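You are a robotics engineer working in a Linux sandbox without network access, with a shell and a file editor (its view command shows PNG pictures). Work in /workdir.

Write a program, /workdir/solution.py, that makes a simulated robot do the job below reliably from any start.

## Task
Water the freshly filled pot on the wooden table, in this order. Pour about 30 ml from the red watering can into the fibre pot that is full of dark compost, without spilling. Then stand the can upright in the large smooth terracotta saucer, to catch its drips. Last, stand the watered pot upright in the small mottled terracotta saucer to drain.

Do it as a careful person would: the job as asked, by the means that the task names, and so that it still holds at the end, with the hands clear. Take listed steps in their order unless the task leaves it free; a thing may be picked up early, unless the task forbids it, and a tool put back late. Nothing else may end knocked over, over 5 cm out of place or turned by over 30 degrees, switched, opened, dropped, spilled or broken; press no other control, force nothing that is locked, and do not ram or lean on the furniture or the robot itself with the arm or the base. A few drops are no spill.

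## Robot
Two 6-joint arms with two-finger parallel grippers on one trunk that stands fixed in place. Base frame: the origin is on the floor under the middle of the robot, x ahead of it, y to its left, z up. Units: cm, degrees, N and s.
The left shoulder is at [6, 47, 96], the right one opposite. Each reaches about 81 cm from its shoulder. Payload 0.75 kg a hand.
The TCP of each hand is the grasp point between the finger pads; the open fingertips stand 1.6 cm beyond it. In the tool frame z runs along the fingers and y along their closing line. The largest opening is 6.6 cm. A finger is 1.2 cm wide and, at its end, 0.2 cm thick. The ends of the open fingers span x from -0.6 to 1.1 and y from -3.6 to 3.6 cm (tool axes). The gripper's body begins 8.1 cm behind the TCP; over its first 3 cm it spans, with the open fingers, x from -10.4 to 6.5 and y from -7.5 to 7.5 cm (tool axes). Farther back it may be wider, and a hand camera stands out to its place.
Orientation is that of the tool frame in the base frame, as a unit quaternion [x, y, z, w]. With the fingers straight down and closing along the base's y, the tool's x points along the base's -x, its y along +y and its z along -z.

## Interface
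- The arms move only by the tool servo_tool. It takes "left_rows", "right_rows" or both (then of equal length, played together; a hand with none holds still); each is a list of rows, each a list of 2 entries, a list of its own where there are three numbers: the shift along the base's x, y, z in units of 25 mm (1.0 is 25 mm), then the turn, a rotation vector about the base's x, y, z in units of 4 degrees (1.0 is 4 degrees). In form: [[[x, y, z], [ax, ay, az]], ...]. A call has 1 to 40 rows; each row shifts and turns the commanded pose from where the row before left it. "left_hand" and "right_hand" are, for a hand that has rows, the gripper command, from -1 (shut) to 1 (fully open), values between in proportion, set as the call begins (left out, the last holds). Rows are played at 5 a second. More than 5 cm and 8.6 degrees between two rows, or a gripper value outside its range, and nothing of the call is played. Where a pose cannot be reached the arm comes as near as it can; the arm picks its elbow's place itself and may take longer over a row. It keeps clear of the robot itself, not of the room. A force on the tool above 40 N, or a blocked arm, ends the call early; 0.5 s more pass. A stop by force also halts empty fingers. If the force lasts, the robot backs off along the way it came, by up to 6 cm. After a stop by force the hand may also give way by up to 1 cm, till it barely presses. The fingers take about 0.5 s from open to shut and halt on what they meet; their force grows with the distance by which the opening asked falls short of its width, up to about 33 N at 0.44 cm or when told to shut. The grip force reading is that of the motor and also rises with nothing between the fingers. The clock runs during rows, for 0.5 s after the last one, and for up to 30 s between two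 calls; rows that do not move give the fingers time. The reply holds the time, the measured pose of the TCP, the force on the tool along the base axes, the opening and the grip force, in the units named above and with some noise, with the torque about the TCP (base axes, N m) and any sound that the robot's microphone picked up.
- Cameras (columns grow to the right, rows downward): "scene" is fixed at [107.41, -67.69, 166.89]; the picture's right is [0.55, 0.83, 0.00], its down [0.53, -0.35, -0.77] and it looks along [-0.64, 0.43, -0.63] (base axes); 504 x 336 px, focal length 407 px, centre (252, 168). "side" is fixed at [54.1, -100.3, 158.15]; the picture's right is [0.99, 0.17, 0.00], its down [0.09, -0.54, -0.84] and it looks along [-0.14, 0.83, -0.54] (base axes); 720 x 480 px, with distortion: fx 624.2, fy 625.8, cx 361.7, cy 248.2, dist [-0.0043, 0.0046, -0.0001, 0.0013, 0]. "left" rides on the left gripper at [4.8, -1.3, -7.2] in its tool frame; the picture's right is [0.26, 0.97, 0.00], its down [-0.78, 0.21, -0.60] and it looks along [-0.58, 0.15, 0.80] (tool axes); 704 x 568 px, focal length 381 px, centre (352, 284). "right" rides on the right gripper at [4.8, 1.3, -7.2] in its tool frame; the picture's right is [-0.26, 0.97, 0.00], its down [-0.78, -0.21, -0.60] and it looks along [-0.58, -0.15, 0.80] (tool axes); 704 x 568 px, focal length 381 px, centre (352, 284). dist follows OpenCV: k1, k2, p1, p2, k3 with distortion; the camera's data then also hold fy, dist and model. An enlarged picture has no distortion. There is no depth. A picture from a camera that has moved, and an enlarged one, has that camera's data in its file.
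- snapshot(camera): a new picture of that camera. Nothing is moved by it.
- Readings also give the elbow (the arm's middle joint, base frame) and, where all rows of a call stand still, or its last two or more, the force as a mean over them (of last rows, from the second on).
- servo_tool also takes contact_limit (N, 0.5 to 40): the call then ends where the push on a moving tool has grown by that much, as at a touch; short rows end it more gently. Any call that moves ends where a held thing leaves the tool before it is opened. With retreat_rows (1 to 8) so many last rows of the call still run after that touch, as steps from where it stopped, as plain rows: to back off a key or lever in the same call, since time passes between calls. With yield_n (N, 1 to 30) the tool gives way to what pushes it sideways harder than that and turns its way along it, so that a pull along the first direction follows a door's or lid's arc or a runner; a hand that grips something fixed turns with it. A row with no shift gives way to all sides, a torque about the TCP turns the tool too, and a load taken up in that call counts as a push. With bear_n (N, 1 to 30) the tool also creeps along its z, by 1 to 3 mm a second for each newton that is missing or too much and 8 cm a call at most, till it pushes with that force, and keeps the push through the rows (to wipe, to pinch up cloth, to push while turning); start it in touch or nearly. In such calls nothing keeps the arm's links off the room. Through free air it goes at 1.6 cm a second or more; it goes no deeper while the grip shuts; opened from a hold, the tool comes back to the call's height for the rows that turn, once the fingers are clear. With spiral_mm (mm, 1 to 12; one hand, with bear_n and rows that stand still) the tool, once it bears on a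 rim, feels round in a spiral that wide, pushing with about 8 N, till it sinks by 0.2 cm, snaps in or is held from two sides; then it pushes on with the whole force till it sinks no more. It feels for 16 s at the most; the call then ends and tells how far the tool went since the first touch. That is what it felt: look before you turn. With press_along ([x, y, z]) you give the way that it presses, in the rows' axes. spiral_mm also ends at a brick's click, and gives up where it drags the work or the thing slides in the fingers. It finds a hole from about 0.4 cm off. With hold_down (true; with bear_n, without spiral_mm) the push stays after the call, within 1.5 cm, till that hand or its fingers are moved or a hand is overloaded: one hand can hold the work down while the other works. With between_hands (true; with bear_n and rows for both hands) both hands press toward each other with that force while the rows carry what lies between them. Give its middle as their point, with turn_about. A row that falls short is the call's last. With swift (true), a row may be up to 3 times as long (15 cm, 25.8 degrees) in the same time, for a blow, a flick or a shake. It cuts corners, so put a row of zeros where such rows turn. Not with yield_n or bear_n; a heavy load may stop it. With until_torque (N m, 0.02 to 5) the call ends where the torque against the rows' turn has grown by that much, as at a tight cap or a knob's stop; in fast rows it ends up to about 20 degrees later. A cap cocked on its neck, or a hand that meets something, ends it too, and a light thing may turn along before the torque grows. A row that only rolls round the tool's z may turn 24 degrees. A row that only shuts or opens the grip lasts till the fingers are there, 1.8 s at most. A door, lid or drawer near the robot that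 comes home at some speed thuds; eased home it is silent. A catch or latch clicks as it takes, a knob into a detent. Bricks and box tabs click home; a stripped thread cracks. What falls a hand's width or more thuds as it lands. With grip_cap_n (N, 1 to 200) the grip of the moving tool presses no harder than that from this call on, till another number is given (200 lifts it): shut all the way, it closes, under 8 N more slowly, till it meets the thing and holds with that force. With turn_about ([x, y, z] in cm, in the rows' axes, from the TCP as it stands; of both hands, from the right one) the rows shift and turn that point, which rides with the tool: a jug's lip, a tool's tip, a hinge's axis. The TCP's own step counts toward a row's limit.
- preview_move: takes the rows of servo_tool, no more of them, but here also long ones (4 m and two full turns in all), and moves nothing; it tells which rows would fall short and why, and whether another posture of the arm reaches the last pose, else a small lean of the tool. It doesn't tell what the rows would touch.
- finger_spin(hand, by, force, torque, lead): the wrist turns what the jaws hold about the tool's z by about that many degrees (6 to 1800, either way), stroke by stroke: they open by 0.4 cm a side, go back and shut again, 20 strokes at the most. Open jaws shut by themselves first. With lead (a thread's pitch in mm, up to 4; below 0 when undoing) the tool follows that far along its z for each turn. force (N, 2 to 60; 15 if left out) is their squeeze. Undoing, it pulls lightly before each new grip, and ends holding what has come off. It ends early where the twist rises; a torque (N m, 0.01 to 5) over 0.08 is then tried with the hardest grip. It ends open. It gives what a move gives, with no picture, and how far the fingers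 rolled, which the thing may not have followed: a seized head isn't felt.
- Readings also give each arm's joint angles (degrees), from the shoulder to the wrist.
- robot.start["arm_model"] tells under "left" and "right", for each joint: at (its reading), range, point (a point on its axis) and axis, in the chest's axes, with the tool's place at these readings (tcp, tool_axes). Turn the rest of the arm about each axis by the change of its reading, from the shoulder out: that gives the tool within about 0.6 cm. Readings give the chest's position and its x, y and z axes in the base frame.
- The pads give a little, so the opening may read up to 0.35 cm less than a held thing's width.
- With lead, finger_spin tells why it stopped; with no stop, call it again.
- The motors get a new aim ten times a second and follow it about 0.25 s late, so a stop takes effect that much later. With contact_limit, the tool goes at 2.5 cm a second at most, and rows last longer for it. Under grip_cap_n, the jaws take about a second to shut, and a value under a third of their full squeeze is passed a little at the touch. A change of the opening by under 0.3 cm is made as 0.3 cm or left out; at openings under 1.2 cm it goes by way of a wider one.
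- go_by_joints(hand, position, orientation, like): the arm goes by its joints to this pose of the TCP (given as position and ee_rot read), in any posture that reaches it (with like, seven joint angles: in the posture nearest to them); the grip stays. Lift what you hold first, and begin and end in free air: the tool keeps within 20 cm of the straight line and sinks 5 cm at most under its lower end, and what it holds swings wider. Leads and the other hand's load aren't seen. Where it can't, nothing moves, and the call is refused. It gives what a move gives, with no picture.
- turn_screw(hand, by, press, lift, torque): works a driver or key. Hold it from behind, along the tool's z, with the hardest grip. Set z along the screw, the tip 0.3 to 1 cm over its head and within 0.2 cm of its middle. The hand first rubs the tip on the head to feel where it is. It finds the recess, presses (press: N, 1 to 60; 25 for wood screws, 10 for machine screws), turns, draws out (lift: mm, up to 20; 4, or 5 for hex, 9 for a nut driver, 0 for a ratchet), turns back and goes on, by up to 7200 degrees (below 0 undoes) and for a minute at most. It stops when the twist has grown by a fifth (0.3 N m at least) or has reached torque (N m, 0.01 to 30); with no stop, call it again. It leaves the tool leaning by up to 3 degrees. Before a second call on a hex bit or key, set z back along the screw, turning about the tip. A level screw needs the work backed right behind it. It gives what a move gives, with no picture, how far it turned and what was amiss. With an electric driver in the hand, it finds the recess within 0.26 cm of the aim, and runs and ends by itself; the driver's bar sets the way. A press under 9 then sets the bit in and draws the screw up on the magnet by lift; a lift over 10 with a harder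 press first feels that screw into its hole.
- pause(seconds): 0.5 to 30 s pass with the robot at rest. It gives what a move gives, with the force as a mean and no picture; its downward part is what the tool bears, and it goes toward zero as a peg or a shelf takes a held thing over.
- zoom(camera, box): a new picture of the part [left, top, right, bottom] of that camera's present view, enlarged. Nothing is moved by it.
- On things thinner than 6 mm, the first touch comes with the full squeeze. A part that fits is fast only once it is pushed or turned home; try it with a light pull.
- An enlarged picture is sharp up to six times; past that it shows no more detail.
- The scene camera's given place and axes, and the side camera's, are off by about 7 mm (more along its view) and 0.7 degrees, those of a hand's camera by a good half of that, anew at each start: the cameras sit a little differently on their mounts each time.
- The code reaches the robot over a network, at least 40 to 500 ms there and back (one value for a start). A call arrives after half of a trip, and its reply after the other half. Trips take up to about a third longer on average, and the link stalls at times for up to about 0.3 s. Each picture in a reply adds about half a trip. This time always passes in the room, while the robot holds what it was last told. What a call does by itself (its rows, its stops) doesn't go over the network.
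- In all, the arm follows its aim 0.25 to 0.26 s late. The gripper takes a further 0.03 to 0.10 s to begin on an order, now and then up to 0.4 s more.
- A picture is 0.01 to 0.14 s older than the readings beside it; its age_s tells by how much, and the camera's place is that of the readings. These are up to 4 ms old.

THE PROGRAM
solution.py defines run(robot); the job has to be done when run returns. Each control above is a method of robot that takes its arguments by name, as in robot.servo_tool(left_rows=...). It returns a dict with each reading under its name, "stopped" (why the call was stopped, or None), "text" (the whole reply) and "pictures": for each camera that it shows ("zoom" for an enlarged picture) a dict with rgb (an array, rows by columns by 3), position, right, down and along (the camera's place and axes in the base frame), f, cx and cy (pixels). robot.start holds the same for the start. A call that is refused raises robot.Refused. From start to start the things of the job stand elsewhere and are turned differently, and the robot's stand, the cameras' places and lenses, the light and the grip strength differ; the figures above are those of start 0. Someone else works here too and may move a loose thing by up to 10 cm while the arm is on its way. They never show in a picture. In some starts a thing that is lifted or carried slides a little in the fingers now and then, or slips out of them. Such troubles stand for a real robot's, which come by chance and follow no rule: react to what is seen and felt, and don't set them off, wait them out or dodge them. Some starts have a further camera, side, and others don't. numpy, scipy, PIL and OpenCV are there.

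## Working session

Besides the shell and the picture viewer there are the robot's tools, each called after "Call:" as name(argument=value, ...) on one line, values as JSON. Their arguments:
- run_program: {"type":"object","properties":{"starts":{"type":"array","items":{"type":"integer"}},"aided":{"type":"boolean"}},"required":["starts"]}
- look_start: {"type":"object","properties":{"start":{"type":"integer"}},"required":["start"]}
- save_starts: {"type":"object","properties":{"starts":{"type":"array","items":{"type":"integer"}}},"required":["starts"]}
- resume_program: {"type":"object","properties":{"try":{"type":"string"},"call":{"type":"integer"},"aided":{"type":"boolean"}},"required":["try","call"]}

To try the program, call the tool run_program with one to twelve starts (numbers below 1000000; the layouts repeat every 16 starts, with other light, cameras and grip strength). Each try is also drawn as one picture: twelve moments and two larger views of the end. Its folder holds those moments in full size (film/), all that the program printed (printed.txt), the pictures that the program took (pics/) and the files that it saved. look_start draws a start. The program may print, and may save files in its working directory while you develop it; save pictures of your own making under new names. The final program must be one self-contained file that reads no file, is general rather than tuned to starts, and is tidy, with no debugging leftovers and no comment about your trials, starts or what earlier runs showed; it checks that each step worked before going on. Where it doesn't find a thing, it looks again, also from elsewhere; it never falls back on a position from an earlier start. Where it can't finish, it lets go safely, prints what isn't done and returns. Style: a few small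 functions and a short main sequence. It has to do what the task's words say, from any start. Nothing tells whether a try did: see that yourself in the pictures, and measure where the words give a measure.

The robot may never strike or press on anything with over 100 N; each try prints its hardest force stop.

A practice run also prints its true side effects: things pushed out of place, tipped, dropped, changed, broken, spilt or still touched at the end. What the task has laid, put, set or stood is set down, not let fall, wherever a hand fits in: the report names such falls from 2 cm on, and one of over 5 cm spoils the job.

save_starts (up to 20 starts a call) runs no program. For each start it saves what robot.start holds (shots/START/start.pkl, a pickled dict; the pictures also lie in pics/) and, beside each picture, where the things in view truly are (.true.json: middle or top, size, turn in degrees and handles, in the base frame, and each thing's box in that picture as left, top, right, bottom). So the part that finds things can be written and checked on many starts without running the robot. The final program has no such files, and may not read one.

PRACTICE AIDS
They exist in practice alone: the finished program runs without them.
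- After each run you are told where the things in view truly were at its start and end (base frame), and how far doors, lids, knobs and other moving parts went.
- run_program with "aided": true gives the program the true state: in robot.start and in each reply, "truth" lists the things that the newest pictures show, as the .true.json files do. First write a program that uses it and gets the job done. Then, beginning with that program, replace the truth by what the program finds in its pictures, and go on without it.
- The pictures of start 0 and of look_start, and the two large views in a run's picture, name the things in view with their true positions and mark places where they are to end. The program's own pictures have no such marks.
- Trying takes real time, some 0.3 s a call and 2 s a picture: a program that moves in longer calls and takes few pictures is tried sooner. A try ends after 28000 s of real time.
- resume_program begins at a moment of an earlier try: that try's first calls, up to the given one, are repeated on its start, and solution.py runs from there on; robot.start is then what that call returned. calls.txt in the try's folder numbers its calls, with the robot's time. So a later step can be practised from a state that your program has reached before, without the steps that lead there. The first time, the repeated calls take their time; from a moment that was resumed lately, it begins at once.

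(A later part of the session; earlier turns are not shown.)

Call:
run_program(starts=[105,107,104,108,112,113,114,115,116,117,118,119])

```text
start 105: the program ran to its end; ended at 261 s after 182 calls; force stops 1, the hardest at 40 N; side effects: none; picture: runs/025_start105/film.png
truly, at the start (base frame, cm): small watering can middle [55.8, -18.8, 93.3], turned -13.0 degrees; filled fibre pot middle [53.7, 0.5, 89.5], turned 136.0 degrees; plant saucer middle [42.4, -35.7, 86.4], turned -100.0 degrees; plant saucer middle [55.0, 18.0, 86.0], turned 90.0 degrees; wooden plant label middle [42.9, 14.6, 85.7], turned 165.0 degrees; wooden plant label middle [43.0, 14.6, 85.5], turned 165.0 degrees; wooden plant label middle [42.9, 14.6, 85.3], turned 165.0 degrees; wooden plant label middle [42.9, 14.6, 85.1], turned 166.0 degrees; wooden pot tamper middle [42.0, 30.0, 88.3], turned 90.0 degrees; bamboo tray middle [56.6, 0.5, 86.1], turned 92.0 degrees; empty fibre pot middle [42.5, 40.0, 87.9], turned 150.0 degrees
truly, at the end (base frame, cm): small watering can middle [39.0, -32.7, 94.1], turned -42.0 degrees; filled fibre pot middle [55.3, 17.7, 88.5], turned 151.0 degrees; plant saucer middle [42.4, -35.7, 86.4], turned -100.0 degrees; plant saucer middle [55.0, 18.0, 86.0], turned 90.0 degrees; kitchen roll middle [46.0, 56.0, 96.5], turned 90.0 degrees; empty fibre pot middle [42.5, 40.0, 87.9], turned 150.0 degrees; wooden pot tamper middle [42.0, 30.0, 88.3], turned 90.0 degrees; lid middle [56.5, 47.5, 90.6], turned 90.0 degrees; jar of coriander seed middle [56.5, 47.5, 87.9], turned 90.0 degrees; wooden plant label middle [42.9, 14.6, 85.7], turned 165.0 degrees; wooden plant label middle [43.0, 14.6, 85.5], turned 165.0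 degrees; wooden plant label middle [42.9, 14.6, 85.3], turned 165.0 degrees; wooden plant label middle [42.9, 14.6, 85.1], turned 166.0 degrees; steel seed scoop middle [60.5, 28.5, 85.4], turned -5.0 degrees
truly, parts that move: plant mister trigger turns from 0 (shut) to 20 (open) degrees: -0 at the start, -0 to -0 on the way, -0 at the end
 138.7 Setback: the right arm stopped: stopped in row 3 (right hand): the force on the tool passed its limit at 40 N (the readings are from after the stop); the commanded pose is now the measured one.
 261.1 Done: 32 ml poured, and the can and the pot stand in their saucers.

start 107: the program ran to its end; ended at 201 s after 139 calls; force stops 0; side effects: none; picture: runs/025_start107/film.png
truly, at the start (base frame, cm): small watering can middle [54.3, -14.9, 93.3], turned -103.0 degrees; filled fibre pot middle [48.7, 10.4, 89.5], turned 136.0 degrees; plant saucer middle [37.2, -19.2, 86.4], turned -85.0 degrees; plant saucer middle [52.5, 28.2, 86.0], turned -101.0 degrees; plant mister trigger middle [37.3, -84.5, 103.0], turned to -0.0 degrees (shut 0.0, open 20.0); plant mister middle [40.0, -83.0, 96.2], turned 30.0 degrees; wooden plant label middle [37.9, 24.6, 85.7], turned 165.0 degrees; wooden plant label middle [38.0, 24.6, 85.5], turned 165.0 degrees; wooden plant label middle [37.9, 24.6, 85.3], turned 165.0 degrees; wooden plant label middle [37.9, 24.6, 85.1], turned 166.0 degrees; bamboo tray middle [51.6, 10.4, 86.1], turned 92.0 degrees; wooden pot tamper middle [37.0, 40.0, 88.3], turned 90.0 degrees; bowl of vermiculite middle [57.0, -80.0, 87.5], turned 90.0 degrees
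truly, at the end (base frame, cm): small watering can middle [36.1, -14.8, 94.1], turned -75.0 degrees; filled fibre pot middle [52.1, 28.6, 88.5], turned 146.0 degrees; plant saucer middle [37.2, -19.2, 86.4], turned -85.0 degrees; plant saucer middle [52.5, 28.2, 86.0], turned -101.0 degrees; wooden pot tamper middle [37.0, 40.0, 88.3], turned 90.0 degrees; empty fibre pot middle [37.5, 50.0, 87.9], turned 150.0 degrees; wooden plant label middle [37.9, 24.6, 85.7], turned 165.0 degrees; wooden plant label middle [38.0, 24.6, 85.5], turned 165.0 degrees; wooden plant label middle [37.9, 24.6, 85.3], turned 165.0 degrees; wooden plant label middle [37.9, 24.6, 85.1], turned 166.0 degrees; kitchen roll middle [41.0, 66.0, 96.5], turned 90.0 degrees; lid middle [51.5, 57.5, 90.6], turned 90.0 degrees; steel seed scoop middle [55.5, 38.5, 85.4], turned -5.0 degrees; empty fibre pot middle [61.5, -35.0, 87.9], turned 130.0 degrees; jar of coriander seed middle [51.5, 57.5, 87.9], turned 90.0 degrees; plant label marked coriander middle [61.0, 50.0, 85.1], turned 102.0 degrees
truly, parts that move: plant mister trigger turns from 0 (shut) to 20 (open) degrees: -0 at the start, -0 to -0 on the way, -0 at the end
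 201.1 Done: 28 ml poured, and the can and the pot stand in their saucers.

start 104: the program ran to its end; ended at 195 s after 145 calls; force stops 0; side effects: none; picture: runs/025_start104/film.png
truly, at the start (base frame, cm): small watering can middle [52.0, -20.3, 93.3], turned 90.0 degrees; filled fibre pot middle [48.7, 10.4, 89.5], turned 136.0 degrees; plant saucer middle [38.8, -8.9, 86.4], turned 0.0 degrees; plant saucer middle [53.7, 28.2, 86.0], turned -6.0 degrees; plant mister middle [40.0, -83.0, 96.2], turned 30.0 degrees; wooden plant label middle [37.9, 24.6, 85.7], turned 165.0 degrees; wooden plant label middle [38.0, 24.6, 85.5], turned 165.0 degrees; wooden plant label middle [37.9, 24.6, 85.3], turned 165.0 degrees; wooden plant label middle [37.9, 24.6, 85.1], turned 166.0 degrees; bamboo tray middle [51.6, 10.4, 86.1], turned 92.0 degrees; wooden pot tamper middle [37.0, 40.0, 88.3], turned 90.0 degrees; bowl of vermiculite middle [57.0, -80.0, 87.5], turned 90.0 degrees
truly, at the end (base frame, cm): small watering can middle [43.2, -9.5, 94.1], turned 177.0 degrees; filled fibre pot middle [54.2, 27.9, 88.5], turned 151.0 degrees; plant saucer middle [38.8, -8.9, 86.4], turned 0.0 degrees; plant saucer middle [53.7, 28.2, 86.0], turned -6.0 degrees; wooden pot tamper middle [37.0, 40.0, 88.3], turned 90.0 degrees; empty fibre pot middle [37.5, 50.0, 87.9], turned 150.0 degrees; wooden plant label middle [37.9, 24.6, 85.7], turned 165.0 degrees; kitchen roll middle [41.0, 66.0, 96.5], turned 90.0 degrees; lid middle [51.5, 57.5, 90.6], turned 90.0 degrees; steel seed scoop middle [55.5, 38.5, 85.4], turned -5.0 degrees; empty fibre pot middle [61.5, -35.0, 87.9], turned 130.0 degrees; jar of coriander seed middle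 [51.5, 57.5, 87.9], turned 90.0 degrees; plant label marked coriander middle [61.0, 50.0, 85.1], turned 102.0 degrees; bamboo tray middle [51.6, 10.4, 86.1], turned 92.0 degrees
 195.1 Done: 28 ml poured, and the can and the pot stand in their saucers.

start 108: the program ran to its end; ended at 231 s after 155 calls; force stops 0; side effects: none; picture: runs/025_start108/film.png
truly, at the start (base frame, cm): small watering can middle [57.0, -25.3, 93.3], turned 90.0 degrees; filled fibre pot middle [53.7, 5.4, 89.5], turned 136.0 degrees; plant saucer middle [42.8, -19.7, 86.4], turned 7.0 degrees; plant saucer middle [53.8, 24.2, 86.0], turned 85.0 degrees; plant mister trigger middle [42.3, -89.5, 103.0], turned to -0.0 degrees (shut 0.0, open 20.0); wooden plant label middle [42.9, 19.6, 85.7], turned 165.0 degrees; wooden plant label middle [43.0, 19.6, 85.5], turned 165.0 degrees; wooden plant label middle [42.9, 19.6, 85.3], turned 165.0 degrees; wooden plant label middle [42.9, 19.6, 85.1], turned 166.0 degrees; plant mister middle [45.0, -88.0, 96.2], turned 30.0 degrees; bamboo tray middle [56.6, 5.4, 86.1], turned 92.0 degrees; wooden pot tamper middle [42.0, 35.0, 88.3], turned 90.0 degrees
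truly, at the end (base frame, cm): small watering can middle [46.8, -21.4, 94.1], turned 160.0 degrees; filled fibre pot middle [53.5, 24.9, 88.5], turned 151.0 degrees; plant saucer middle [42.8, -19.7, 86.4], turned 7.0 degrees; plant saucer middle [53.8, 24.2, 86.0], turned 85.0 degrees; wooden pot tamper middle [42.0, 35.0, 88.3], turned 90.0 degrees; empty fibre pot middle [42.5, 45.0, 87.9], turned 150.0 degrees; kitchen roll middle [46.0, 61.0, 96.5], turned 90.0 degrees; wooden plant label middle [42.9, 19.6, 85.7], turned 165.0 degrees; wooden plant label middle [43.0, 19.6, 85.5], turned 165.0 degrees; wooden plant label middle [42.9, 19.6, 85.3], turned 165.0 degrees; wooden plant label middle [42.9, 19.6, 85.1], turned 166.0 degrees; lid middle [56.5, 52.5, 90.6], turned 90.0 degrees; jar of coriander seed middle [56.5, 52.5, 87.9], turned 90.0 degrees; steel seed scoop middle [60.5, 33.5, 85.4], turned -5.0 degrees; empty fibre pot middle [66.5, -40.0, 87.9], turned 130.0 degrees
truly, parts that move: plant mister trigger turns from 0 (shut) to 20 (open) degrees: -0 at the start, -0 to -0 on the way, -0 at the end
 231.1 Done: 30 ml poured, and the can and the pot stand in their saucers.

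start 112: the program ran to its end; ended at 321 s after 202 calls; force stops 0; side effects: none; picture: runs/025_start112/film.png
truly, at the start (base frame, cm): small watering can middle [66.8, -15.3, 93.3], turned -114.0 degrees; filled fibre pot middle [58.7, 10.4, 89.5], turned 136.0 degrees; plant saucer middle [46.1, -28.2, 86.4], turned -178.0 degrees; plant saucer middle [58.6, 27.7, 86.0], turned -180.0 degrees; plant mister trigger middle [47.3, -84.5, 103.0], turned to -0.0 degrees (shut 0.0, open 20.0); plant mister middle [50.0, -83.0, 96.2], turned 30.0 degrees; wooden plant label middle [47.9, 24.6, 85.7], turned 165.0 degrees; wooden plant label middle [48.0, 24.6, 85.5], turned 165.0 degrees; wooden plant label middle [47.9, 24.6, 85.3], turned 165.0 degrees; wooden plant label middle [47.9, 24.6, 85.1], turned 166.0 degrees; wooden pot tamper middle [47.0, 40.0, 88.3], turned 90.0 degrees; bamboo tray middle [61.6, 10.4, 86.1], turned 92.0 degrees
truly, at the end (base frame, cm): small watering can middle [45.7, -24.1, 94.1], turned -87.0 degrees; filled fibre pot middle [58.8, 27.9, 88.5], turned 166.0 degrees; plant saucer middle [46.1, -28.2, 86.4], turned -178.0 degrees; plant saucer middle [58.6, 27.7, 86.0], turned -180.0 degrees; wooden pot tamper middle [47.0, 40.0, 88.3], turned 90.0 degrees; empty fibre pot middle [47.5, 50.0, 87.9], turned 150.0 degrees; wooden plant label middle [47.9, 24.6, 85.7], turned 165.0 degrees; wooden plant label middle [48.0, 24.6, 85.5], turned 165.0 degrees; wooden plant label middle [47.9, 24.6, 85.3], turned 165.0 degrees; wooden plant label middle [47.9, 24.6, 85.1], turned 166.0 degrees; kitchen roll middle [51.0, 66.0, 96.5], turned 90.0 degrees; lid middle [61.5, 57.5, 90.6], turned 90.0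 degrees; steel seed scoop middle [65.5, 38.5, 85.4], turned -5.0 degrees
truly, parts that move: plant mister trigger turns from 0 (shut) to 20 (open) degrees: -0 at the start, -0 to -0 on the way, -0 at the end
 242.4 Setback: the filled pot has moved.
 320.9 Done: 30 ml poured, and the can and the pot stand in their saucers.

start 113: the program ran to its end; ended at 243 s after 159 calls; force stops 0; side effects: none; picture: runs/025_start113/film.png
truly, at the start (base frame, cm): small watering can middle [56.5, -13.9, 93.3], turned 107.0 degrees; filled fibre pot middle [48.7, 10.4, 89.5], turned 136.0 degrees; plant saucer middle [38.4, -19.8, 86.4], turned 90.0 degrees; plant saucer middle [51.5, 29.1, 86.0], turned -3.0 degrees; plant mister middle [40.0, -83.0, 96.2], turned 30.0 degrees; wooden plant label middle [37.9, 24.6, 85.7], turned 165.0 degrees; wooden plant label middle [38.0, 24.6, 85.5], turned 165.0 degrees; wooden plant label middle [37.9, 24.6, 85.3], turned 165.0 degrees; wooden plant label middle [37.9, 24.6, 85.1], turned 166.0 degrees; bamboo tray middle [51.6, 10.4, 86.1], turned 92.0 degrees; wooden pot tamper middle [37.0, 40.0, 88.3], turned 90.0 degrees; bowl of vermiculite middle [57.0, -80.0, 87.5], turned 90.0 degrees
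truly, at the end (base frame, cm): small watering can middle [42.5, -20.6, 94.1], turned 167.0 degrees; filled fibre pot middle [51.4, 28.8, 88.5], turned 149.0 degrees; plant saucer middle [38.4, -19.8, 86.4], turned 90.0 degrees; plant saucer middle [51.5, 29.1, 86.0], turned -3.0 degrees; wooden pot tamper middle [37.0, 40.0, 88.3], turned 90.0 degrees; empty fibre pot middle [37.5, 50.0, 87.9], turned 150.0 degrees; wooden plant label middle [37.9, 24.6, 85.7], turned 165.0 degrees; wooden plant label middle [38.0, 24.6, 85.5], turned 165.0 degrees; wooden plant label middle [37.9, 24.6, 85.3], turned 165.0 degrees; wooden plant label middle [37.9, 24.6, 85.1], turned 166.0 degrees; kitchen roll middle [41.0, 66.0, 96.5], turned 90.0 degrees; lid middle [51.5, 57.5, 90.6], turned 90.0 degrees; steel seed scoop middle [55.5, 38.5, 85.4], turned -5.0 degrees; empty fibre pot middle [61.5, -35.0, 87.9], turned 130.0 degrees; jar of coriander seed middle [51.5, 57.5, 87.9], turned 90.0 degrees; plant label marked coriander middle [61.0, 50.0, 85.1], turned 102.0 degrees
 243.0 Done: 29 ml poured, and the can and the pot stand in their saucers.

start 114: the program ran to its end; ended at 236 s after 171 calls; force stops 0; side effects: none; picture: runs/025_start114/film.png
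truly, at the start (base frame, cm): small watering can middle [66.9, -24.9, 93.3], turned -85.0 degrees; filled fibre pot middle [53.7, 0.5, 89.5], turned 136.0 degrees; plant saucer middle [42.4, -20.1, 86.4], turned 164.0 degrees; plant saucer middle [57.3, 19.3, 86.0], turned -164.0 degrees; wooden plant label middle [42.9, 14.6, 85.7], turned 165.0 degrees; wooden plant label middle [43.0, 14.6, 85.5], turned 165.0 degrees; wooden plant label middle [42.9, 14.6, 85.3], turned 165.0 degrees; wooden plant label middle [42.9, 14.6, 85.1], turned 166.0 degrees; plant mister trigger middle [42.4, -94.5, 103.0], turned to -0.0 degrees (shut 0.0, open 20.0); wooden pot tamper middle [42.0, 30.0, 88.3], turned 90.0 degrees; plant mister middle [45.0, -93.0, 96.2], turned 30.0 degrees; bamboo tray middle [56.6, 0.5, 86.1], turned 92.0 degrees; empty fibre pot middle [42.5, 40.0, 87.9], turned 150.0 degrees
truly, at the end (base frame, cm): small watering can middle [38.5, -18.7, 94.1], turned -22.0 degrees; filled fibre pot middle [57.7, 19.4, 88.5], turned 136.0 degrees; plant saucer middle [42.4, -20.1, 86.4], turned 164.0 degrees; plant saucer middle [57.3, 19.3, 86.0], turned -164.0 degrees; kitchen roll middle [46.0, 56.0, 96.5], turned 90.0 degrees; empty fibre pot middle [42.5, 40.0, 87.9], turned 150.0 degrees; wooden pot tamper middle [42.0, 30.0, 88.3], turned 90.0 degrees; lid middle [56.5, 47.5, 90.6], turned 90.0 degrees; jar of coriander seed middle [56.5, 47.5, 87.9], turned 90.0 degrees; wooden plant label middle [42.9, 14.6, 85.7], turned 165.0 degrees; steel seed scoop middle [60.5, 28.5, 85.4], turned -5.0 degrees
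truly, parts that move: plant mister trigger turns from 0 (shut) to 20 (open) degrees: -0 at the start, -0 to -0 on the way, -0 at the end
 235.6 Done: 33 ml poured, and the can and the pot stand in their saucers.

start 115: the program ran to its end; ended at 240 s after 160 calls; force stops 0; side effects: none; picture: runs/025_start115/film.png
truly, at the start (base frame, cm): small watering can middle [62.0, -25.3, 93.3], turned 90.0 degrees; filled fibre pot middle [58.7, 5.4, 89.5], turned 136.0 degrees; plant saucer middle [46.9, -25.2, 86.4], turned 77.0 degrees; plant saucer middle [61.5, 24.6, 86.0], turned 8.0 degrees; wooden plant label middle [47.9, 19.6, 85.7], turned 165.0 degrees; wooden plant label middle [48.0, 19.6, 85.5], turned 165.0 degrees; wooden plant label middle [47.9, 19.6, 85.3], turned 165.0 degrees; wooden plant label middle [47.9, 19.6, 85.1], turned 166.0 degrees; plant mister middle [50.0, -88.0, 96.2], turned 30.0 degrees; wooden pot tamper middle [47.0, 35.0, 88.3], turned 90.0 degrees; bamboo tray middle [61.6, 5.4, 86.1], turned 92.0 degrees
truly, at the end (base frame, cm): small watering can middle [50.7, -26.8, 94.1], turned 156.0 degrees; filled fibre pot middle [61.2, 24.7, 88.5], turned 136.0 degrees; plant saucer middle [46.9, -25.2, 86.4], turned 77.0 degrees; plant saucer middle [61.5, 24.6, 86.0], turned 8.0 degrees; wooden pot tamper middle [47.0, 35.0, 88.3], turned 90.0 degrees; empty fibre pot middle [47.5, 45.0, 87.9], turned 150.0 degrees; kitchen roll middle [51.0, 61.0, 96.5], turned 90.0 degrees; wooden plant label middle [47.9, 19.6, 85.7], turned 165.0 degrees; wooden plant label middle [48.0, 19.6, 85.5], turned 165.0 degrees; wooden plant label middle [47.9, 19.6, 85.3], turned 165.0 degrees; wooden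 plant label middle [47.9, 19.6, 85.1], turned 166.0 degrees; lid middle [61.5, 52.5, 90.6], turned 90.0 degrees; jar of coriander seed middle [61.5, 52.5, 87.9], turned 90.0 degrees; steel seed scoop middle [65.5, 33.5, 85.4], turned -5.0 degrees
 240.0 Done: 30 ml poured, and the can and the pot stand in their saucers.

start 116: the program ran to its end; ended at 318 s after 196 calls; force stops 0; side effects: none; picture: runs/025_start116/film.png
truly, at the start (base frame, cm): small watering can middle [57.0, -25.3, 93.3], turned 90.0 degrees; filled fibre pot middle [53.7, 5.4, 89.5], turned 136.0 degrees; plant saucer middle [42.4, -19.8, 86.4], turned 99.0 degrees; plant saucer middle [60.2, 25.3, 86.0], turned 92.0 degrees; plant mister trigger middle [42.3, -89.5, 103.0], turned to -0.0 degrees (shut 0.0, open 20.0); wooden plant label middle [42.9, 19.6, 85.7], turned 165.0 degrees; wooden plant label middle [43.0, 19.6, 85.5], turned 165.0 degrees; wooden plant label middle [42.9, 19.6, 85.3], turned 165.0 degrees; wooden plant label middle [42.9, 19.6, 85.1], turned 166.0 degrees; plant mister middle [45.0, -88.0, 96.2], turned 30.0 degrees; wooden pot tamper middle [42.0, 35.0, 88.3], turned 90.0 degrees; bamboo tray middle [56.6, 5.4, 86.1], turned 92.0 degrees
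truly, at the end (base frame, cm): small watering can middle [46.7, -19.5, 94.1], turned -176.0 degrees; filled fibre pot middle [60.5, 25.4, 88.5], turned 151.0 degrees; plant saucer middle [42.4, -19.8, 86.4], turned 99.0 degrees; plant saucer middle [60.2, 25.3, 86.0], turned 92.0 degrees; wooden pot tamper middle [42.0, 35.0, 88.3], turned 90.0 degrees; empty fibre pot middle [42.5, 45.0, 87.9], turned 150.0 degrees; kitchen roll middle [46.0, 61.0, 96.5], turned 90.0 degrees; wooden plant label middle [42.9, 19.6, 85.7], turned 165.0 degrees; lid middle [56.5, 52.5, 90.6], turned 90.0 degrees; jar of coriander seed middle [56.5, 52.5, 87.9], turned 90.0 degrees; steel seed scoop middle [60.5, 33.5, 85.4], turned -5.0 degrees; empty fibre pot middle [66.5, -40.0, 87.9], turned 130.0 degrees
truly, parts that move: plant mister trigger turns from 0 (shut) to 20 (open) degrees: -0 at the start, -0 to -0 on the way, -0 at the end
 173.4 Setback: the watering can does not stand well in the large saucer.
 317.8 Done: 31 ml poured, and the can and the pot stand in their saucers.

start 117: the program ran to its end; ended at 247 s after 147 calls; force stops 0; side effects: none; picture: runs/025_start117/film.png
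truly, at the start (base frame, cm): small watering can middle [60.1, -20.5, 93.3], turned 103.0 degrees; filled fibre pot middle [53.7, 5.4, 89.5], turned 136.0 degrees; plant saucer middle [42.6, -13.9, 86.4], turned 175.0 degrees; plant saucer middle [55.0, 23.0, 86.0], turned 90.0 degrees; plant mister trigger middle [42.3, -89.5, 103.0], turned to -0.0 degrees (shut 0.0, open 20.0); wooden plant label middle [42.9, 19.6, 85.7], turned 165.0 degrees; wooden plant label middle [43.0, 19.6, 85.5], turned 165.0 degrees; wooden plant label middle [42.9, 19.6, 85.3], turned 165.0 degrees; wooden plant label middle [42.9, 19.6, 85.1], turned 166.0 degrees; plant mister middle [45.0, -88.0, 96.2], turned 30.0 degrees; wooden pot tamper middle [42.0, 35.0, 88.3], turned 90.0 degrees; bamboo tray middle [56.6, 5.4, 86.1], turned 92.0 degrees; empty fibre pot middle [42.5, 45.0, 87.9], turned 150.0 degrees
truly, at the end (base frame, cm): small watering can middle [47.1, -14.8, 94.1], turned 170.0 degrees; filled fibre pot middle [55.0, 24.0, 88.5], turned 137.0 degrees; plant saucer middle [42.6, -13.9, 86.4], turned 175.0 degrees; plant saucer middle [55.0, 23.0, 86.0], turned 90.0 degrees; wooden pot tamper middle [42.0, 35.0, 88.3], turned 90.0 degrees; empty fibre pot middle [42.5, 45.0, 87.9], turned 150.0 degrees; wooden plant label middle [42.9, 19.6, 85.7], turned 165.0 degrees; wooden plant label middle [43.0, 19.6, 85.5], turned 165.0 degrees; wooden plant label middle [42.9, 19.6, 85.3], turned 165.0 degrees; wooden plant label middle [42.9, 19.6, 85.1], turned 166.0 degrees; steel seed scoop middle [60.5, 33.5, 85.4], turned -5.0 degrees; empty fibre pot middle [66.5, -40.0, 87.9], turned 130.0 degrees
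truly, parts that move: plant mister trigger turns from 0 (shut) to 20 (open) degrees: -0 at the start, -0 to -0 on the way, -0 at the end
 247.2 Done: 30 ml poured, and the can and the pot stand in their saucers.

start 118: the program ran to its end; ended at 394 s after 272 calls; force stops 0; side effects: none; picture: runs/025_start118/film.png
truly, at the start (base frame, cm): small watering can middle [62.0, -30.3, 93.3], turned 90.0 degrees; filled fibre pot middle [58.7, 0.4, 89.5], turned 136.0 degrees; plant saucer middle [46.5, -32.6, 86.4], turned 176.0 degrees; plant saucer middle [64.1, 18.8, 86.0], turned -156.0 degrees; wooden plant label middle [47.9, 14.6, 85.7], turned 165.0 degrees; wooden plant label middle [48.0, 14.6, 85.5], turned 165.0 degrees; wooden plant label middle [47.9, 14.6, 85.3], turned 165.0 degrees; wooden plant label middle [47.9, 14.6, 85.1], turned 166.0 degrees; wooden pot tamper middle [47.0, 30.0, 88.3], turned 90.0 degrees; plant mister middle [50.0, -93.0, 96.2], turned 30.0 degrees; bamboo tray middle [61.6, 0.4, 86.1], turned 92.0 degrees
truly, at the end (base frame, cm): small watering can middle [50.1, -35.3, 94.1], turned 145.0 degrees; filled fibre pot middle [61.4, 19.8, 88.5], turned 168.0 degrees; plant saucer middle [46.5, -32.6, 86.4], turned 176.0 degrees; plant saucer middle [63.9, 18.9, 86.0], turned -154.0 degrees; kitchen roll middle [51.0, 56.0, 96.5], turned 90.0 degrees; empty fibre pot middle [47.5, 40.0, 87.9], turned 150.0 degrees; wooden pot tamper middle [47.0, 30.0, 88.3], turned 90.0 degrees; lid middle [61.5, 47.5, 90.6], turned 90.0 degrees; wooden plant label middle [47.9, 14.6, 85.7], turned 165.0 degrees; wooden plant label middle [48.0, 14.6, 85.5], turned 165.0 degrees; wooden plant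 label middle [47.9, 14.6, 85.3], turned 165.0 degrees; wooden plant label middle [47.9, 14.6, 85.1], turned 166.0 degrees; jar of coriander seed middle [61.5, 47.5, 87.9], turned 90.0 degrees
 219.4 Setback: the filled pot does not stand well in the small saucer.
 241.2 Setback: the filled pot has moved.
 273.2 Setback: the filled pot has moved.
 307.4 Setback: the filled pot has moved.
 344.4 Setback: the filled pot has moved.
 377.6 Setback: the filled pot has moved.
 394.1 Not done, as the filled pot has moved: standing the pot in the small saucer.

start 119: the program ran to its end; ended at 227 s after 155 calls; force stops 0; side effects: none; picture: runs/025_start119/film.png
truly, at the start (base frame, cm): small watering can middle [57.0, -20.3, 93.3], turned 90.0 degrees; filled fibre pot middle [53.7, 10.4, 89.5], turned 136.0 degrees; plant saucer middle [41.8, -17.6, 86.4], turned -83.0 degrees; plant saucer middle [61.6, 30.6, 86.0], turned -95.0 degrees; plant mister trigger middle [42.3, -84.5, 103.0], turned to -0.0 degrees (shut 0.0, open 20.0); wooden plant label middle [42.9, 24.6, 85.7], turned 165.0 degrees; wooden plant label middle [43.0, 24.6, 85.5], turned 165.0 degrees; wooden plant label middle [42.9, 24.6, 85.3], turned 165.0 degrees; wooden plant label middle [42.9, 24.6, 85.1], turned 166.0 degrees; plant mister middle [45.0, -83.0, 96.2], turned 30.0 degrees; wooden pot tamper middle [42.0, 40.0, 88.3], turned 90.0 degrees; bamboo tray middle [56.6, 10.4, 86.1], turned 92.0 degrees; empty fibre pot middle [42.5, 50.0, 87.9], turned 150.0 degrees
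truly, at the end (base frame, cm): small watering can middle [45.9, -18.1, 94.1], turned 173.0 degrees; filled fibre pot middle [61.5, 30.7, 88.5], turned 150.0 degrees; plant saucer middle [41.8, -17.6, 86.4], turned -83.0 degrees; plant saucer middle [61.6, 30.6, 86.0], turned -95.0 degrees; wooden pot tamper middle [42.0, 40.0, 88.3], turned 90.0 degrees; empty fibre pot middle [42.5, 50.0, 87.9], turned 150.0 degrees; wooden plant label middle [42.9, 24.6, 85.7], turned 165.0 degrees; kitchen roll middle [46.0, 66.0, 96.5], turned 90.0 degrees; lid middle [56.5, 57.5, 90.6], turned 90.0 degrees; steel seed scoop middle [60.5, 38.5, 85.4], turned -5.0 degrees; jar of coriander seed middle [56.5, 57.5, 87.9], turned 90.0 degrees; empty fibre pot middle [66.5, -35.0, 87.9], turned 130.0 degrees
truly, parts that move: plant mister trigger turns from 0 (shut) to 20 (open) degrees: -0 at the start, -0 to -0 on the way, -0 at the end
 226.7 Done: 29 ml poured, and the can and the pot stand in their saucers.
```

```bash
cd /workdir && cp -r src /tmp/src_025; echo 118; sed -n '/find small saucer/,$p' runs/025_start118/log.txt | awk '$1>150' | cut -c1-220 | head -60; echo 112; awk '$1>200 && $1<290' runs/025_start112/log.txt | cut -c1-200; echo 116; awk '$1>130 && $1<215' runs/025_start116/log.txt | cut -c1-200; echo 105; awk '$1>105 && $1<160' runs/025_start105/log.txt | cut -c1-200; awk '$1>125 && $1<145' runs/025_start105/arm.txt | cut -c1-300
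```

```text
118
 162.4 find filled pot [59.34  0.04] 0 [0.83, 0.37, 0.11, 0.75, 0.0, 0.17, 0.83, 0.74]
 162.4 plan_grasp [-0.35  0.2   3.6 ] ypr [ 150.   48. -180.] q [-48.  23.  81.  25.  32. -34.]
 167.5   see#61 filled  [59.    2.04 85.31] ypr [-0.   2.7 -1.4] [0.28, 0.66, 0.32, 0.22, 0.36, 0.19, 0.24, 0.52, 0.28, 0.13, 0.27, 0.19, 0.36, 0.22] off 2.3 d 20
 172.5   see#62 filled  [59.59  1.83 85.3 ] ypr [ 0.1  4.  -1. ] [0.7, 0.68] off 0.6 d 18
 175.0   see#63 filled  [59.45  1.72 85.68] ypr [ 0.   2.1 -1. ] [0.64, 0.68] off 0.4 d 14
 180.0   see#64 filled  [59.66  1.48 85.68] ypr [-0.1  4.9 -1.3] [0.63, 0.64] off 0.3 d 10
 189.9 pick width 4.88 force 4.1 tool in thing [-0.46  0.28  3.47] ypr [147.8  50.4 177.2] bias [ 0.    0.   -0.82] ypr [ 0.   4.9 -1.3] mount [-0.13  0.09 -0.18] 1.00
 189.9 find small saucer [64.53 18.51] 0 [1.0, 0.48, 0.89, 0.65]
 189.9 plan_seat [64.53 18.51 85.61] ypr [29.9  0.   0. ] q [-36.  29.  87.  49.  33. -71.]
 194.6   see#69 small s [64.64 20.8  84.21] ypr [-0.1  0.9 -1.4] [0.0, 0.73] off 2.4 d 17
 194.6 aim load in target [-6.51  1.4   4.78] ypr [-0.   3.3 -0.1]
 200.1 bring err [ 0.15 -0.08  0.25 -0.11 -0.22 -0.16] width 4.88
 200.1   see#70 small s [64.94 20.89 84.33] ypr [-0.1  0.1 -2. ] [0.74, 0.72] off 0.3 d 17
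 200.1 aim load in target [-5.96  2.99  5.51] ypr [0.  0.3 0.7]
 205.6 bring err [-0.05 -0.02 -0.16 -0.06  0.09 -0.01] width 4.88
 205.6 aim load in target [-0.05  0.01  2.95] ypr [-0.   0.1 -0. ]
 219.4 set_down [64.94 20.91 84.94] ypr [30.   1.1 -1.7]
 219.4   see#71 small s [64.76 20.96 84.2 ] ypr [-0.2  0.8 -2.3] [0.67, 0.67] off 0.2 d 20
 219.4   see#71 filled  [62.47 21.71 84.57] ypr [29.9  2.8 -0.5] [0.47, 0.8] off 2.6 d 17
Setback: the filled pot does not stand well in the small saucer.
 224.7 find filled pot [61.59 19.04] 0 [0.58, 0.14, 0.41, 0.65, 0.11, 0.17, 0.69, 0.55]
 224.7 plan_grasp [-0.39 -0.1   3.6 ] ypr [-165.   48. -180.] q [-48.  23.  81.  49.  61. -82.]
 230.1   see#76 filled  [61.61 21.91 84.11] ypr [-0.1  2.4 -1.5] [0.15, 0.79] off 3.7 d 23
 233.5   see#77 filled  [62.18 21.87 84.65] ypr [-0.   2.2 -1.5] [0.68, 0.52] off 0.8 d 18
 236.1   see#78 filled  [62.25 21.52 84.84] ypr [ 0.1  2.  -2.3] [0.64, 0.65] off 0.4 d 14
 241.2   see#79 filled  [61.62 21.02 86.64] ypr [ 0.1  1.  -1.7] [0.48, 0.26, 0.36, 0.41, 0.41, 0.4, 0.3, 0.3, 0.34, 0.39, 0.24, 0.71] off 2.0 d 8
 241.2 pick FAILS the filled pot has moved
Setback: the filled pot has moved.
 255.8 find filled pot [61.6  19.07] 0 [0.58, 0.13, 0.41, 0.65, 0.17, 0.14, 0.63, 0.57]
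 255.8 plan_grasp [-0.39 -0.1   3.6 ] ypr [-165.   48. -180.] q [-48.  23.  81.  49.  61. -82.]
 261.3   see#84 filled  [61.65 21.88 84.12] ypr [-0.1  2.2 -1.4] [0.0, 0.8] off 3.7 d 23
 264.6   see#85 filled  [62.21 21.86 84.67] ypr [-0.   2.1 -1.6] [0.63, 0.64] off 0.8 d 18
 267.1   see#86 filled  [62.28 21.54 84.84] ypr [ 0.   1.8 -2.1] [0.68, 0.41] off 0.4 d 14
 273.2   see#87 filled  [61.69 21.1  86.53] ypr [ 0.   0.7 -0.8] [0.48, 0.42, 0.35, 0.38, 0.43, 0.39, 0.38, 0.32, 0.32, 0.47, 0.3, 0.82] off 1.8 d 8
 273.2 pick FAILS the filled pot has moved
Setback: the filled pot has moved.
 287.5 find filled pot [61.62 19.23] 0 [0.55, 0.11, 0.35, 0.69, 0.0, 0.17, 0.73, 0.61]
 287.5 plan_grasp [-0.2   0.35  3.6 ] ypr [120.  48. 180.] q [  -7.   17.   90.  131.  -51. -103.]
 295.8   see#92 filled  [64.93 20.06 86.65] ypr [ 0.1 -1.6 -4. ] [0.14, 0.63, 0.19, 0.27, 0.37, 0.15, 0.14, 0.0, 0.4, 0.16, 0.38, 0.18, 0.47, 0.14] off 3.4 d 23
 299.5   see#93 filled  [64.58 20.35 86.47] ypr [-0.  -0.4 -2.9] [0.47, 0.52, 0.48, 0.31, 0.24, 0.28, 0.64] off 0.5 d 17
 302.4   see#94 filled  [64.43 20.23 86.4 ] ypr [-0.1 -0.9 -2.8] [0.58, 0.61] off 0.2 d 14
 307.4   see#95 filled  [63.33 21.04 87.72] ypr [-0.1  6.4 -1.6] [0.44, 0.45, 0.31, 0.26, 0.0, 0.47, 0.31, 0.35, 0.33, 0.4, 0.6, 0.55, 0.31, 0.3] off 1.9 d 8
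 307.4 pick FAILS the filled pot has moved
Setback: the filled pot has moved.
 324.6 find filled pot [61.61 19.23] 0 [0.58, 0.13, 0.38, 0.68, 0.12, 0.36, 0.66, 0.55]
 324.6 plan_grasp [-0.39 -0.1   3.6 ] ypr [-165.   48. -180.] q [ -48.   23.   81. -131.  -61.   98.]
 333.9   see#100 filled  [63.11 18.37 84.43] ypr [-0.1  0.8 -4.7] [0.26, 0.85] off 2.7 d 22
 337.2   see#101 filled  [63.05 18.87 84.85] ypr [ 0.   0.4 -5.2] [0.7, 0.7] off 0.6 d 18
 339.5   see#102 filled  [63.03 19.02 85.08] ypr [ 0.1  0.2 -5.3] [0.64, 0.53] off 0.3 d 14
 344.4   see#103 filled  [62.36 19.15 86.71] ypr [ 0.3 -2.1 -3.1] [0.49, 0.47, 0.43, 0.44, 0.57, 0.47, 0.44, 0.34, 0.27, 0.25, 0.67] off 1.8 d 9
 344.4 pick FAILS the filled pot has moved
Setback: the filled pot has moved.
 361.4 find filled pot [61.39 19.15] 0 [0.6, 0.14, 0.45, 0.65, 0.0, 0.15, 0.7, 0.57]
 361.4 plan_grasp [-0.35 -0.2   3.6 ] ypr [-150.   48.  180.] q [-51.  36.  58.  48.  80. -87.]
 366.8   see#108 filled  [60.92 21.72 84.14] ypr [-0.1  2.1 -1.5] [0.18, 0.78] off 3.5 d 23
 370.1   see#109 filled  [61.59 21.87 84.6 ] ypr [-0.   1.9 -1.4] [0.57, 0.62, 0.21, 0.65] off 0.8 d 18
 372.6   see#110 filled  [61.65 21.54 84.86] ypr [ 0.   1.5 -1.3] [0.67, 0.69] off 0.4 d 14
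 377.6   see#111 filled  [61.32 20.93 86.52] ypr [ 0.1 -2.   0. ] [0.5, 0.34, 0.28, 0.41, 0.37, 0.41, 0.31, 0.28, 0.33, 0.36, 0.36, 0.68] off 1.8 d 9
 377.6 pick FAILS the filled pot has moved
Setback: the filled pot has moved.
112
 212.5 set_down [ 47.35 -27.69  86.59] ypr [96.4  4.1 -2.3]
 212.5   see#69 large s [ 46.78 -27.57  82.94] ypr [ 0.  -4.1  0.2] [0.86, 0.86] off 0.2 d 46
 212.5   see#69 waterin [ 46.5  -27.66  84.06] ypr [92.3 -2.6 -2.7] [0.99, 0.99] off 0.3 d 46
 224.9 find filled pot [60.53  9.61] 0 [0.87, 0.38, 0.0, 0.8, 0.2, 0.0, 0.85, 0.7]
 224.9 plan_grasp [-0.4  0.   3.6] ypr [180.  48. 180.] q [-52.  25.  78.  47.  54. -73.]
 230.7   see#74 filled  [59.01  9.89 87.55] ypr [ 0.  -3.   3.1] [0.79, 0.78] off 1.9 d 19
 233.7   see#75 filled  [59.1   9.58 87.29] ypr [ 0.1 -1.6  2.8] [0.72, 0.72] off 0.4 d 17
 236.7   see#76 filled  [58.91  9.59 87.22] ypr [ 0.1 -1.9  2.9] [0.76, 0.45] off 0.2 d 13
 242.4   see#77 filled  [56.9  9.9 87.5] ypr [ 0.1 -2.5  2.6] [0.57, 0.57, 0.33, 0.28, 0.54, 0.65, 0.24, 0.26, 0.39, 0.36, 0.42, 0.47, 0.51, 0.48] off 2.1 d 7
 242.4 pick FAILS the filled pot has moved
 257.3 find filled pot [60.52  9.61] 0 [0.88, 0.41, 0.0, 0.79, 0.0, 0.88, 0.73]
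 257.3 plan_grasp [-0.4  0.   3.6] ypr [180.  48. 180.] q [-52.  25.  78.  47.  54. -73.]
 263.0   see#82 filled  [59.1   9.91 87.59] ypr [-0.  -3.   3.2] [0.79, 0.79] off 1.8 d 19
 266.0   see#83 filled  [59.2   9.56 87.23] ypr [ 0.1 -1.3  2.5] [0.71, 0.72] off 0.5 d 17
 271.6   see#84 filled  [58.94  9.61 87.17] ypr [ 0.  -1.9  3.1] [0.73, 0.72] off 0.3 d 13
 277.2   see#85 filled  [58.75  9.56 86.91] ypr [ 0.3 -0.8  2.5] [0.58, 0.34, 0.36, 0.34, 0.34, 0.62, 0.31, 0.34, 0.28, 0.34, 0.35, 0.25, 0.37, 0.45] off 0.3 d 9
 288.0 pick width 5.08 force 5.1 tool in thing [0.13 0.04 3.78] ypr [179.2  49.5 179.3] bias [0.   0.   0.41] ypr [-0.  -0.8  2.5] mount [ 0.1  -0.09  0.55] 0.89
 288.0 find small saucer [59.29 28.02] 0 [1.0, 0.98, 0.8, 0.9]
 288.0 plan_seat [59.29 28.02 85.61] ypr [30.3  0.   0. ] q [-39.  29.  85.  56.  61. -94.]
116
 136.1 find large saucer [ 42.66 -19.51] 0 [0.89, 0.31, 0.94, 0.3, 0.7, 0.75]
 136.1 plan_seat [ 42.66 -19.51  85.8 ] ypr [-13.4   0.    0. ] q [ 18.   4. 124. -72. -62. -55.]
 150.7 watch [-48.  29.  53. -29.  73.   1.] eye [26. -4. 23.]
 150.7   see#53 waterin [ 41.89 -18.04  88.87] ypr [-13.4  -1.    0.4] [0.99, 0.99] off 1.7 d 32
 150.7   see#53 large s [ 42.31 -18.92  84.74] ypr [ 0.  -1.  -2.7] [0.67, 0.67] off 1.0 d 34
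 150.7 aim load in target [-0.5   0.58  4.17] ypr [0.  0.6 2.8]
 153.1 bring err [-0.03  0.18 -0.06  0.32  0.11  0.03] width 0.64
 153.1   see#54 waterin [ 42.26 -18.52  88.94] ypr [-13.4  -1.5  -2.2] [0.98, 0.98] off 0.1 d 32
 153.1   see#54 large s [ 42.45 -19.32  84.69] ypr [ 0.4 -4.4 -8.8] [0.75, 0.75] off 0.4 d 35
 153.1 aim load in target [0.1  0.17 4.32] ypr [0.4 4.8 5.3]
 156.0 bring err [-0.26  0.19 -0.12  0.38  0.53  0.11] width 0.64
 156.0   see#55 waterin [ 41.99 -18.76  86.61] ypr [-12.7  -5.7  -7. ] [0.99, 0.99] off 0.3 d 33
 156.0   see#55 large s [ 42.59 -19.44  84.58] ypr [ 0.6 -6.1 -8.9] [0.73, 0.73] off 0.2 d 35
 156.0 aim load in target [-0.45  0.26  2.16] ypr [0.  2.3 0.2]
 158.2 bring err [-0.19  0.27 -0.15  0.37  0.51  0.14] width 0.64
 158.2   see#56 waterin [ 42.19 -18.89  86.25] ypr [-12.1  -7.3  -7. ] [0.99, 0.99] off 0.0 d 34
 158.2   see#56 large s [ 42.58 -19.41  84.6 ] ypr [ 0.6 -5.8 -8.6] [0.73, 0.74] off 0.0 d 35
 158.2 aim load in target [-0.28  0.21  1.74] ypr [0.  0.2 0.2]
 158.2 aim load in target [-0.28  0.21  1.74] ypr [0.  0.2 0.2]
 173.4 set_down [ 43.07 -20.79  85.97] ypr [-11.9  -4.  -10.9]
 173.4   see#57 large s [ 43.08 -19.88  83.89] ypr [ 0.6 -6.3 -7.8] [0.73, 0.73] off 1.0 d 35
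 173.4   see#57 waterin [ 42.72 -19.5   84.84] ypr [-13.   -2.3   2.7] [1.0, 1.0] off 0.6 d 34
 186.2 find watering can [ 43.05 -19.74] -11 [0.92, 0.65, 0.92, 0.98, 0.98, 0.48, 0.97, 0.96]
 186.2 plan_grasp [-2.9  0.  15.8] ypr [  0. -16. -90.] q [-11.   6. 134.  89.  91. 114.]
 194.1   see#62 waterin [ 44.   -21.65  86.55] ypr [-8.4 -0.8 -1.1] [0.37, 0.92] off 2.6 d 17
 196.7   see#63 waterin [ 43.79 -21.35  86.49] ypr [-11.   -0.1   0.6] [0.92, 0.92] off 0.4 d 16
 199.3   see#64 waterin [ 43.52 -21.69  86.39] ypr [-11.3  -0.2  -1.7] [0.96, 0.96] off 0.4 d 12
 205.3   see#65 waterin [ 43.2  -21.29  86.18] ypr [-11.2   0.8   0.5] [1.0, 1.0] off 0.6 d 8
105
 112.5 burst rest 24.2 tilt 34.5 s 3.00 poured~ 23.2
 112.5   see#49 waterin [ 70.88 -14.23  91.83] ypr [135.6  24.2  -3. ] [0.92, 0.92] off 0.1 d 46
 112.5   see#49 filled  [54.76  0.95 86.87] ypr [ 1.  -2.   1.8] [0.76, 0.75] off 0.1 d 40
 112.5 water_volume V 245.4 tilt 24.2 lat -27 fwd 22 n 29/29 x -3.5..-1.1 slope 0.8
 112.5   see#50 waterin [ 70.89 -14.23  91.83] ypr [135.6  24.2  -3. ] [0.93, 0.93] off 0.0 d 46
 112.5   see#50 filled  [54.76  0.95 86.87] ypr [ 1.  -1.9  1.8] [0.73, 0.73] off 0.0 d 40
 112.5 water_volume V 244.8 tilt 24.2 lat -27 fwd 22 n 32/32 x -3.8..-1.1 slope 0.9
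 112.5 steady_volume 245.1 lip [-1.06 -0.15 10.67]
 121.3 burst rest 24.2 tilt 34.9 s 2.87 poured~ 30.0
 121.3   see#51 waterin [ 70.88 -14.26  91.79] ypr [136.   24.5  -3. ] [0.93, 0.93] off 0.0 d 46
 121.3   see#51 filled  [54.73  0.9  86.8 ] ypr [ 1.  -1.8  1.8] [0.75, 0.75] off 0.1 d 40
 121.3 water_volume V 234.2 tilt 24.5 lat -27 fwd 22 n 36/36 x -3.9..-0.8 slope 1.0
 121.3   see#52 waterin [ 70.9  -14.25  91.82] ypr [136.   24.5  -3. ] [0.93, 0.93] off 0.0 d 46
 121.3   see#52 filled  [54.74  0.9  86.8 ] ypr [ 1.1 -1.8  1.7] [0.76, 0.76] off 0.0 d 40
 121.3 water_volume V 232.6 tilt 24.5 lat -27 fwd 22 n 33/33 x -4.0..-1.0 slope 0.9
 121.3   see#53 waterin [ 70.92 -14.26  91.83] ypr [136.   24.5  -3. ] [0.93, 0.93] off 0.0 d 46
 121.3   see#53 filled  [54.73  0.89 86.79] ypr [ 1.1 -1.8  1.7] [0.76, 0.76] off 0.0 d 40
 121.3 water_volume V 233.4 tilt 24.5 lat -27 fwd 22 n 29/29 x -3.4..-0.9 slope 0.2
 121.3 steady_volume 233.4 lip [-1.05 -0.05 10.62]
 135.2 find large saucer [ 42.13 -34.3 ] 0 [0.81, 0.41, 0.85, 0.0, 0.71, 0.74]
 135.2 plan_seat [ 42.13 -34.3   85.8 ] ypr [140.2   0.    0. ] q [ -9.  -1. 132. -74. -66. -23.]
 150.2 find large saucer [ 42.02 -34.23] 0 [0.79, 0.46, 0.7, 0.22, 0.7, 0.67]
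 150.2 plan_seat [ 42.02 -34.23  85.8 ] ypr [141.4   0.    0. ] q [ -9.  -1. 131. -75. -67. -23.]
 128.5 r 11 q [ 18.   49.8  48.3 -85.9 -34.8  11.4] e [-0.02  0.14  0.21  0.32 -0.52  0.31] way [-1  1 -1 -1 -1  1] trim [-0.13  0.59 -0.43 -0.59  0.    0.73] xyz [ 0.09 -0.03  0.26] fk [-0.03  0.05  0.01] w 0.61 F [-28.3, -7.9, -1.1] {}
 129.7 r 1 q [ 18.   49.8  48.3 -85.9 -34.8  11.4] e [-0.02 -0.16  0.41 -0.28 -0.02  0.61] way [-1  1  0 -1 -1  1] trim [-0.13  0.59 -0.3  -0.59 -0.31  0.73] xyz [0.04 0.05 0.21] fk [-0.03  0.01  0.04] w 0.61 F [7.1, 2.9, 2.4] {}
 138.7 r 20 q [ 16.9  48.8  54.2 -83.2 -36.4   7. ] e [0. 0. 0. 0. 0. 0.] way [-1 -1  1 -1 -1 -1] trim [-0.13  0.59 -0.3  -0.59 -0.31  0.73] xyz [ 0.01 -0.05 -0.01] fk [ 0.01 -0.05 -0.01] w 0.61 F [-24.6, -8.1, -0.9] {}
 141.8 r 3 q [ 16.7  45.9  55.8 -81.5 -36.7   5.7] e [-0.09  0.36  2.31  0.79 -0.14 -2.  ] way [-1 -1  1  1 -1 -1] trim [-0.13  0.59 -0.3  -0.59 -0.31  0.73] xyz [0.13 0.16 2.11] fk [-0.02  0.02 -0.01] w 0.61 F [29.5, 11.8, -4.1] {}
 143.0 r 1 q [ 16.7  45.9  55.8 -81.5 -36.7   5.7] e [-0.09  0.36  0.11 -0.71 -0.14  0.5 ] way [-1  0  1  1 -1 -1] trim [-0.13  0.8   1.08 -0.12 -0.31 -0.47] xyz [-0.04  0.08  0.7 ] fk [-0.02  0.04  0.03] w 0.61 F [17.8, 6.1, -2.0] {}
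 144.2 r 1 q [ 16.7  45.9  55.8 -81.5 -36.7   5.7] e [-0.09  0.36 -0.49 -0.41  0.26  1.  ] way [-1  1  1  0 -1 -1] trim [-0.13  1.02  1.08 -0.54 -0.31 -0.47] xyz [-0.2   0.07  0.14] fk [ 0.01 -0.04 -0.03] w 0.61 F [6.4, 1.8, 2.9] {}
```

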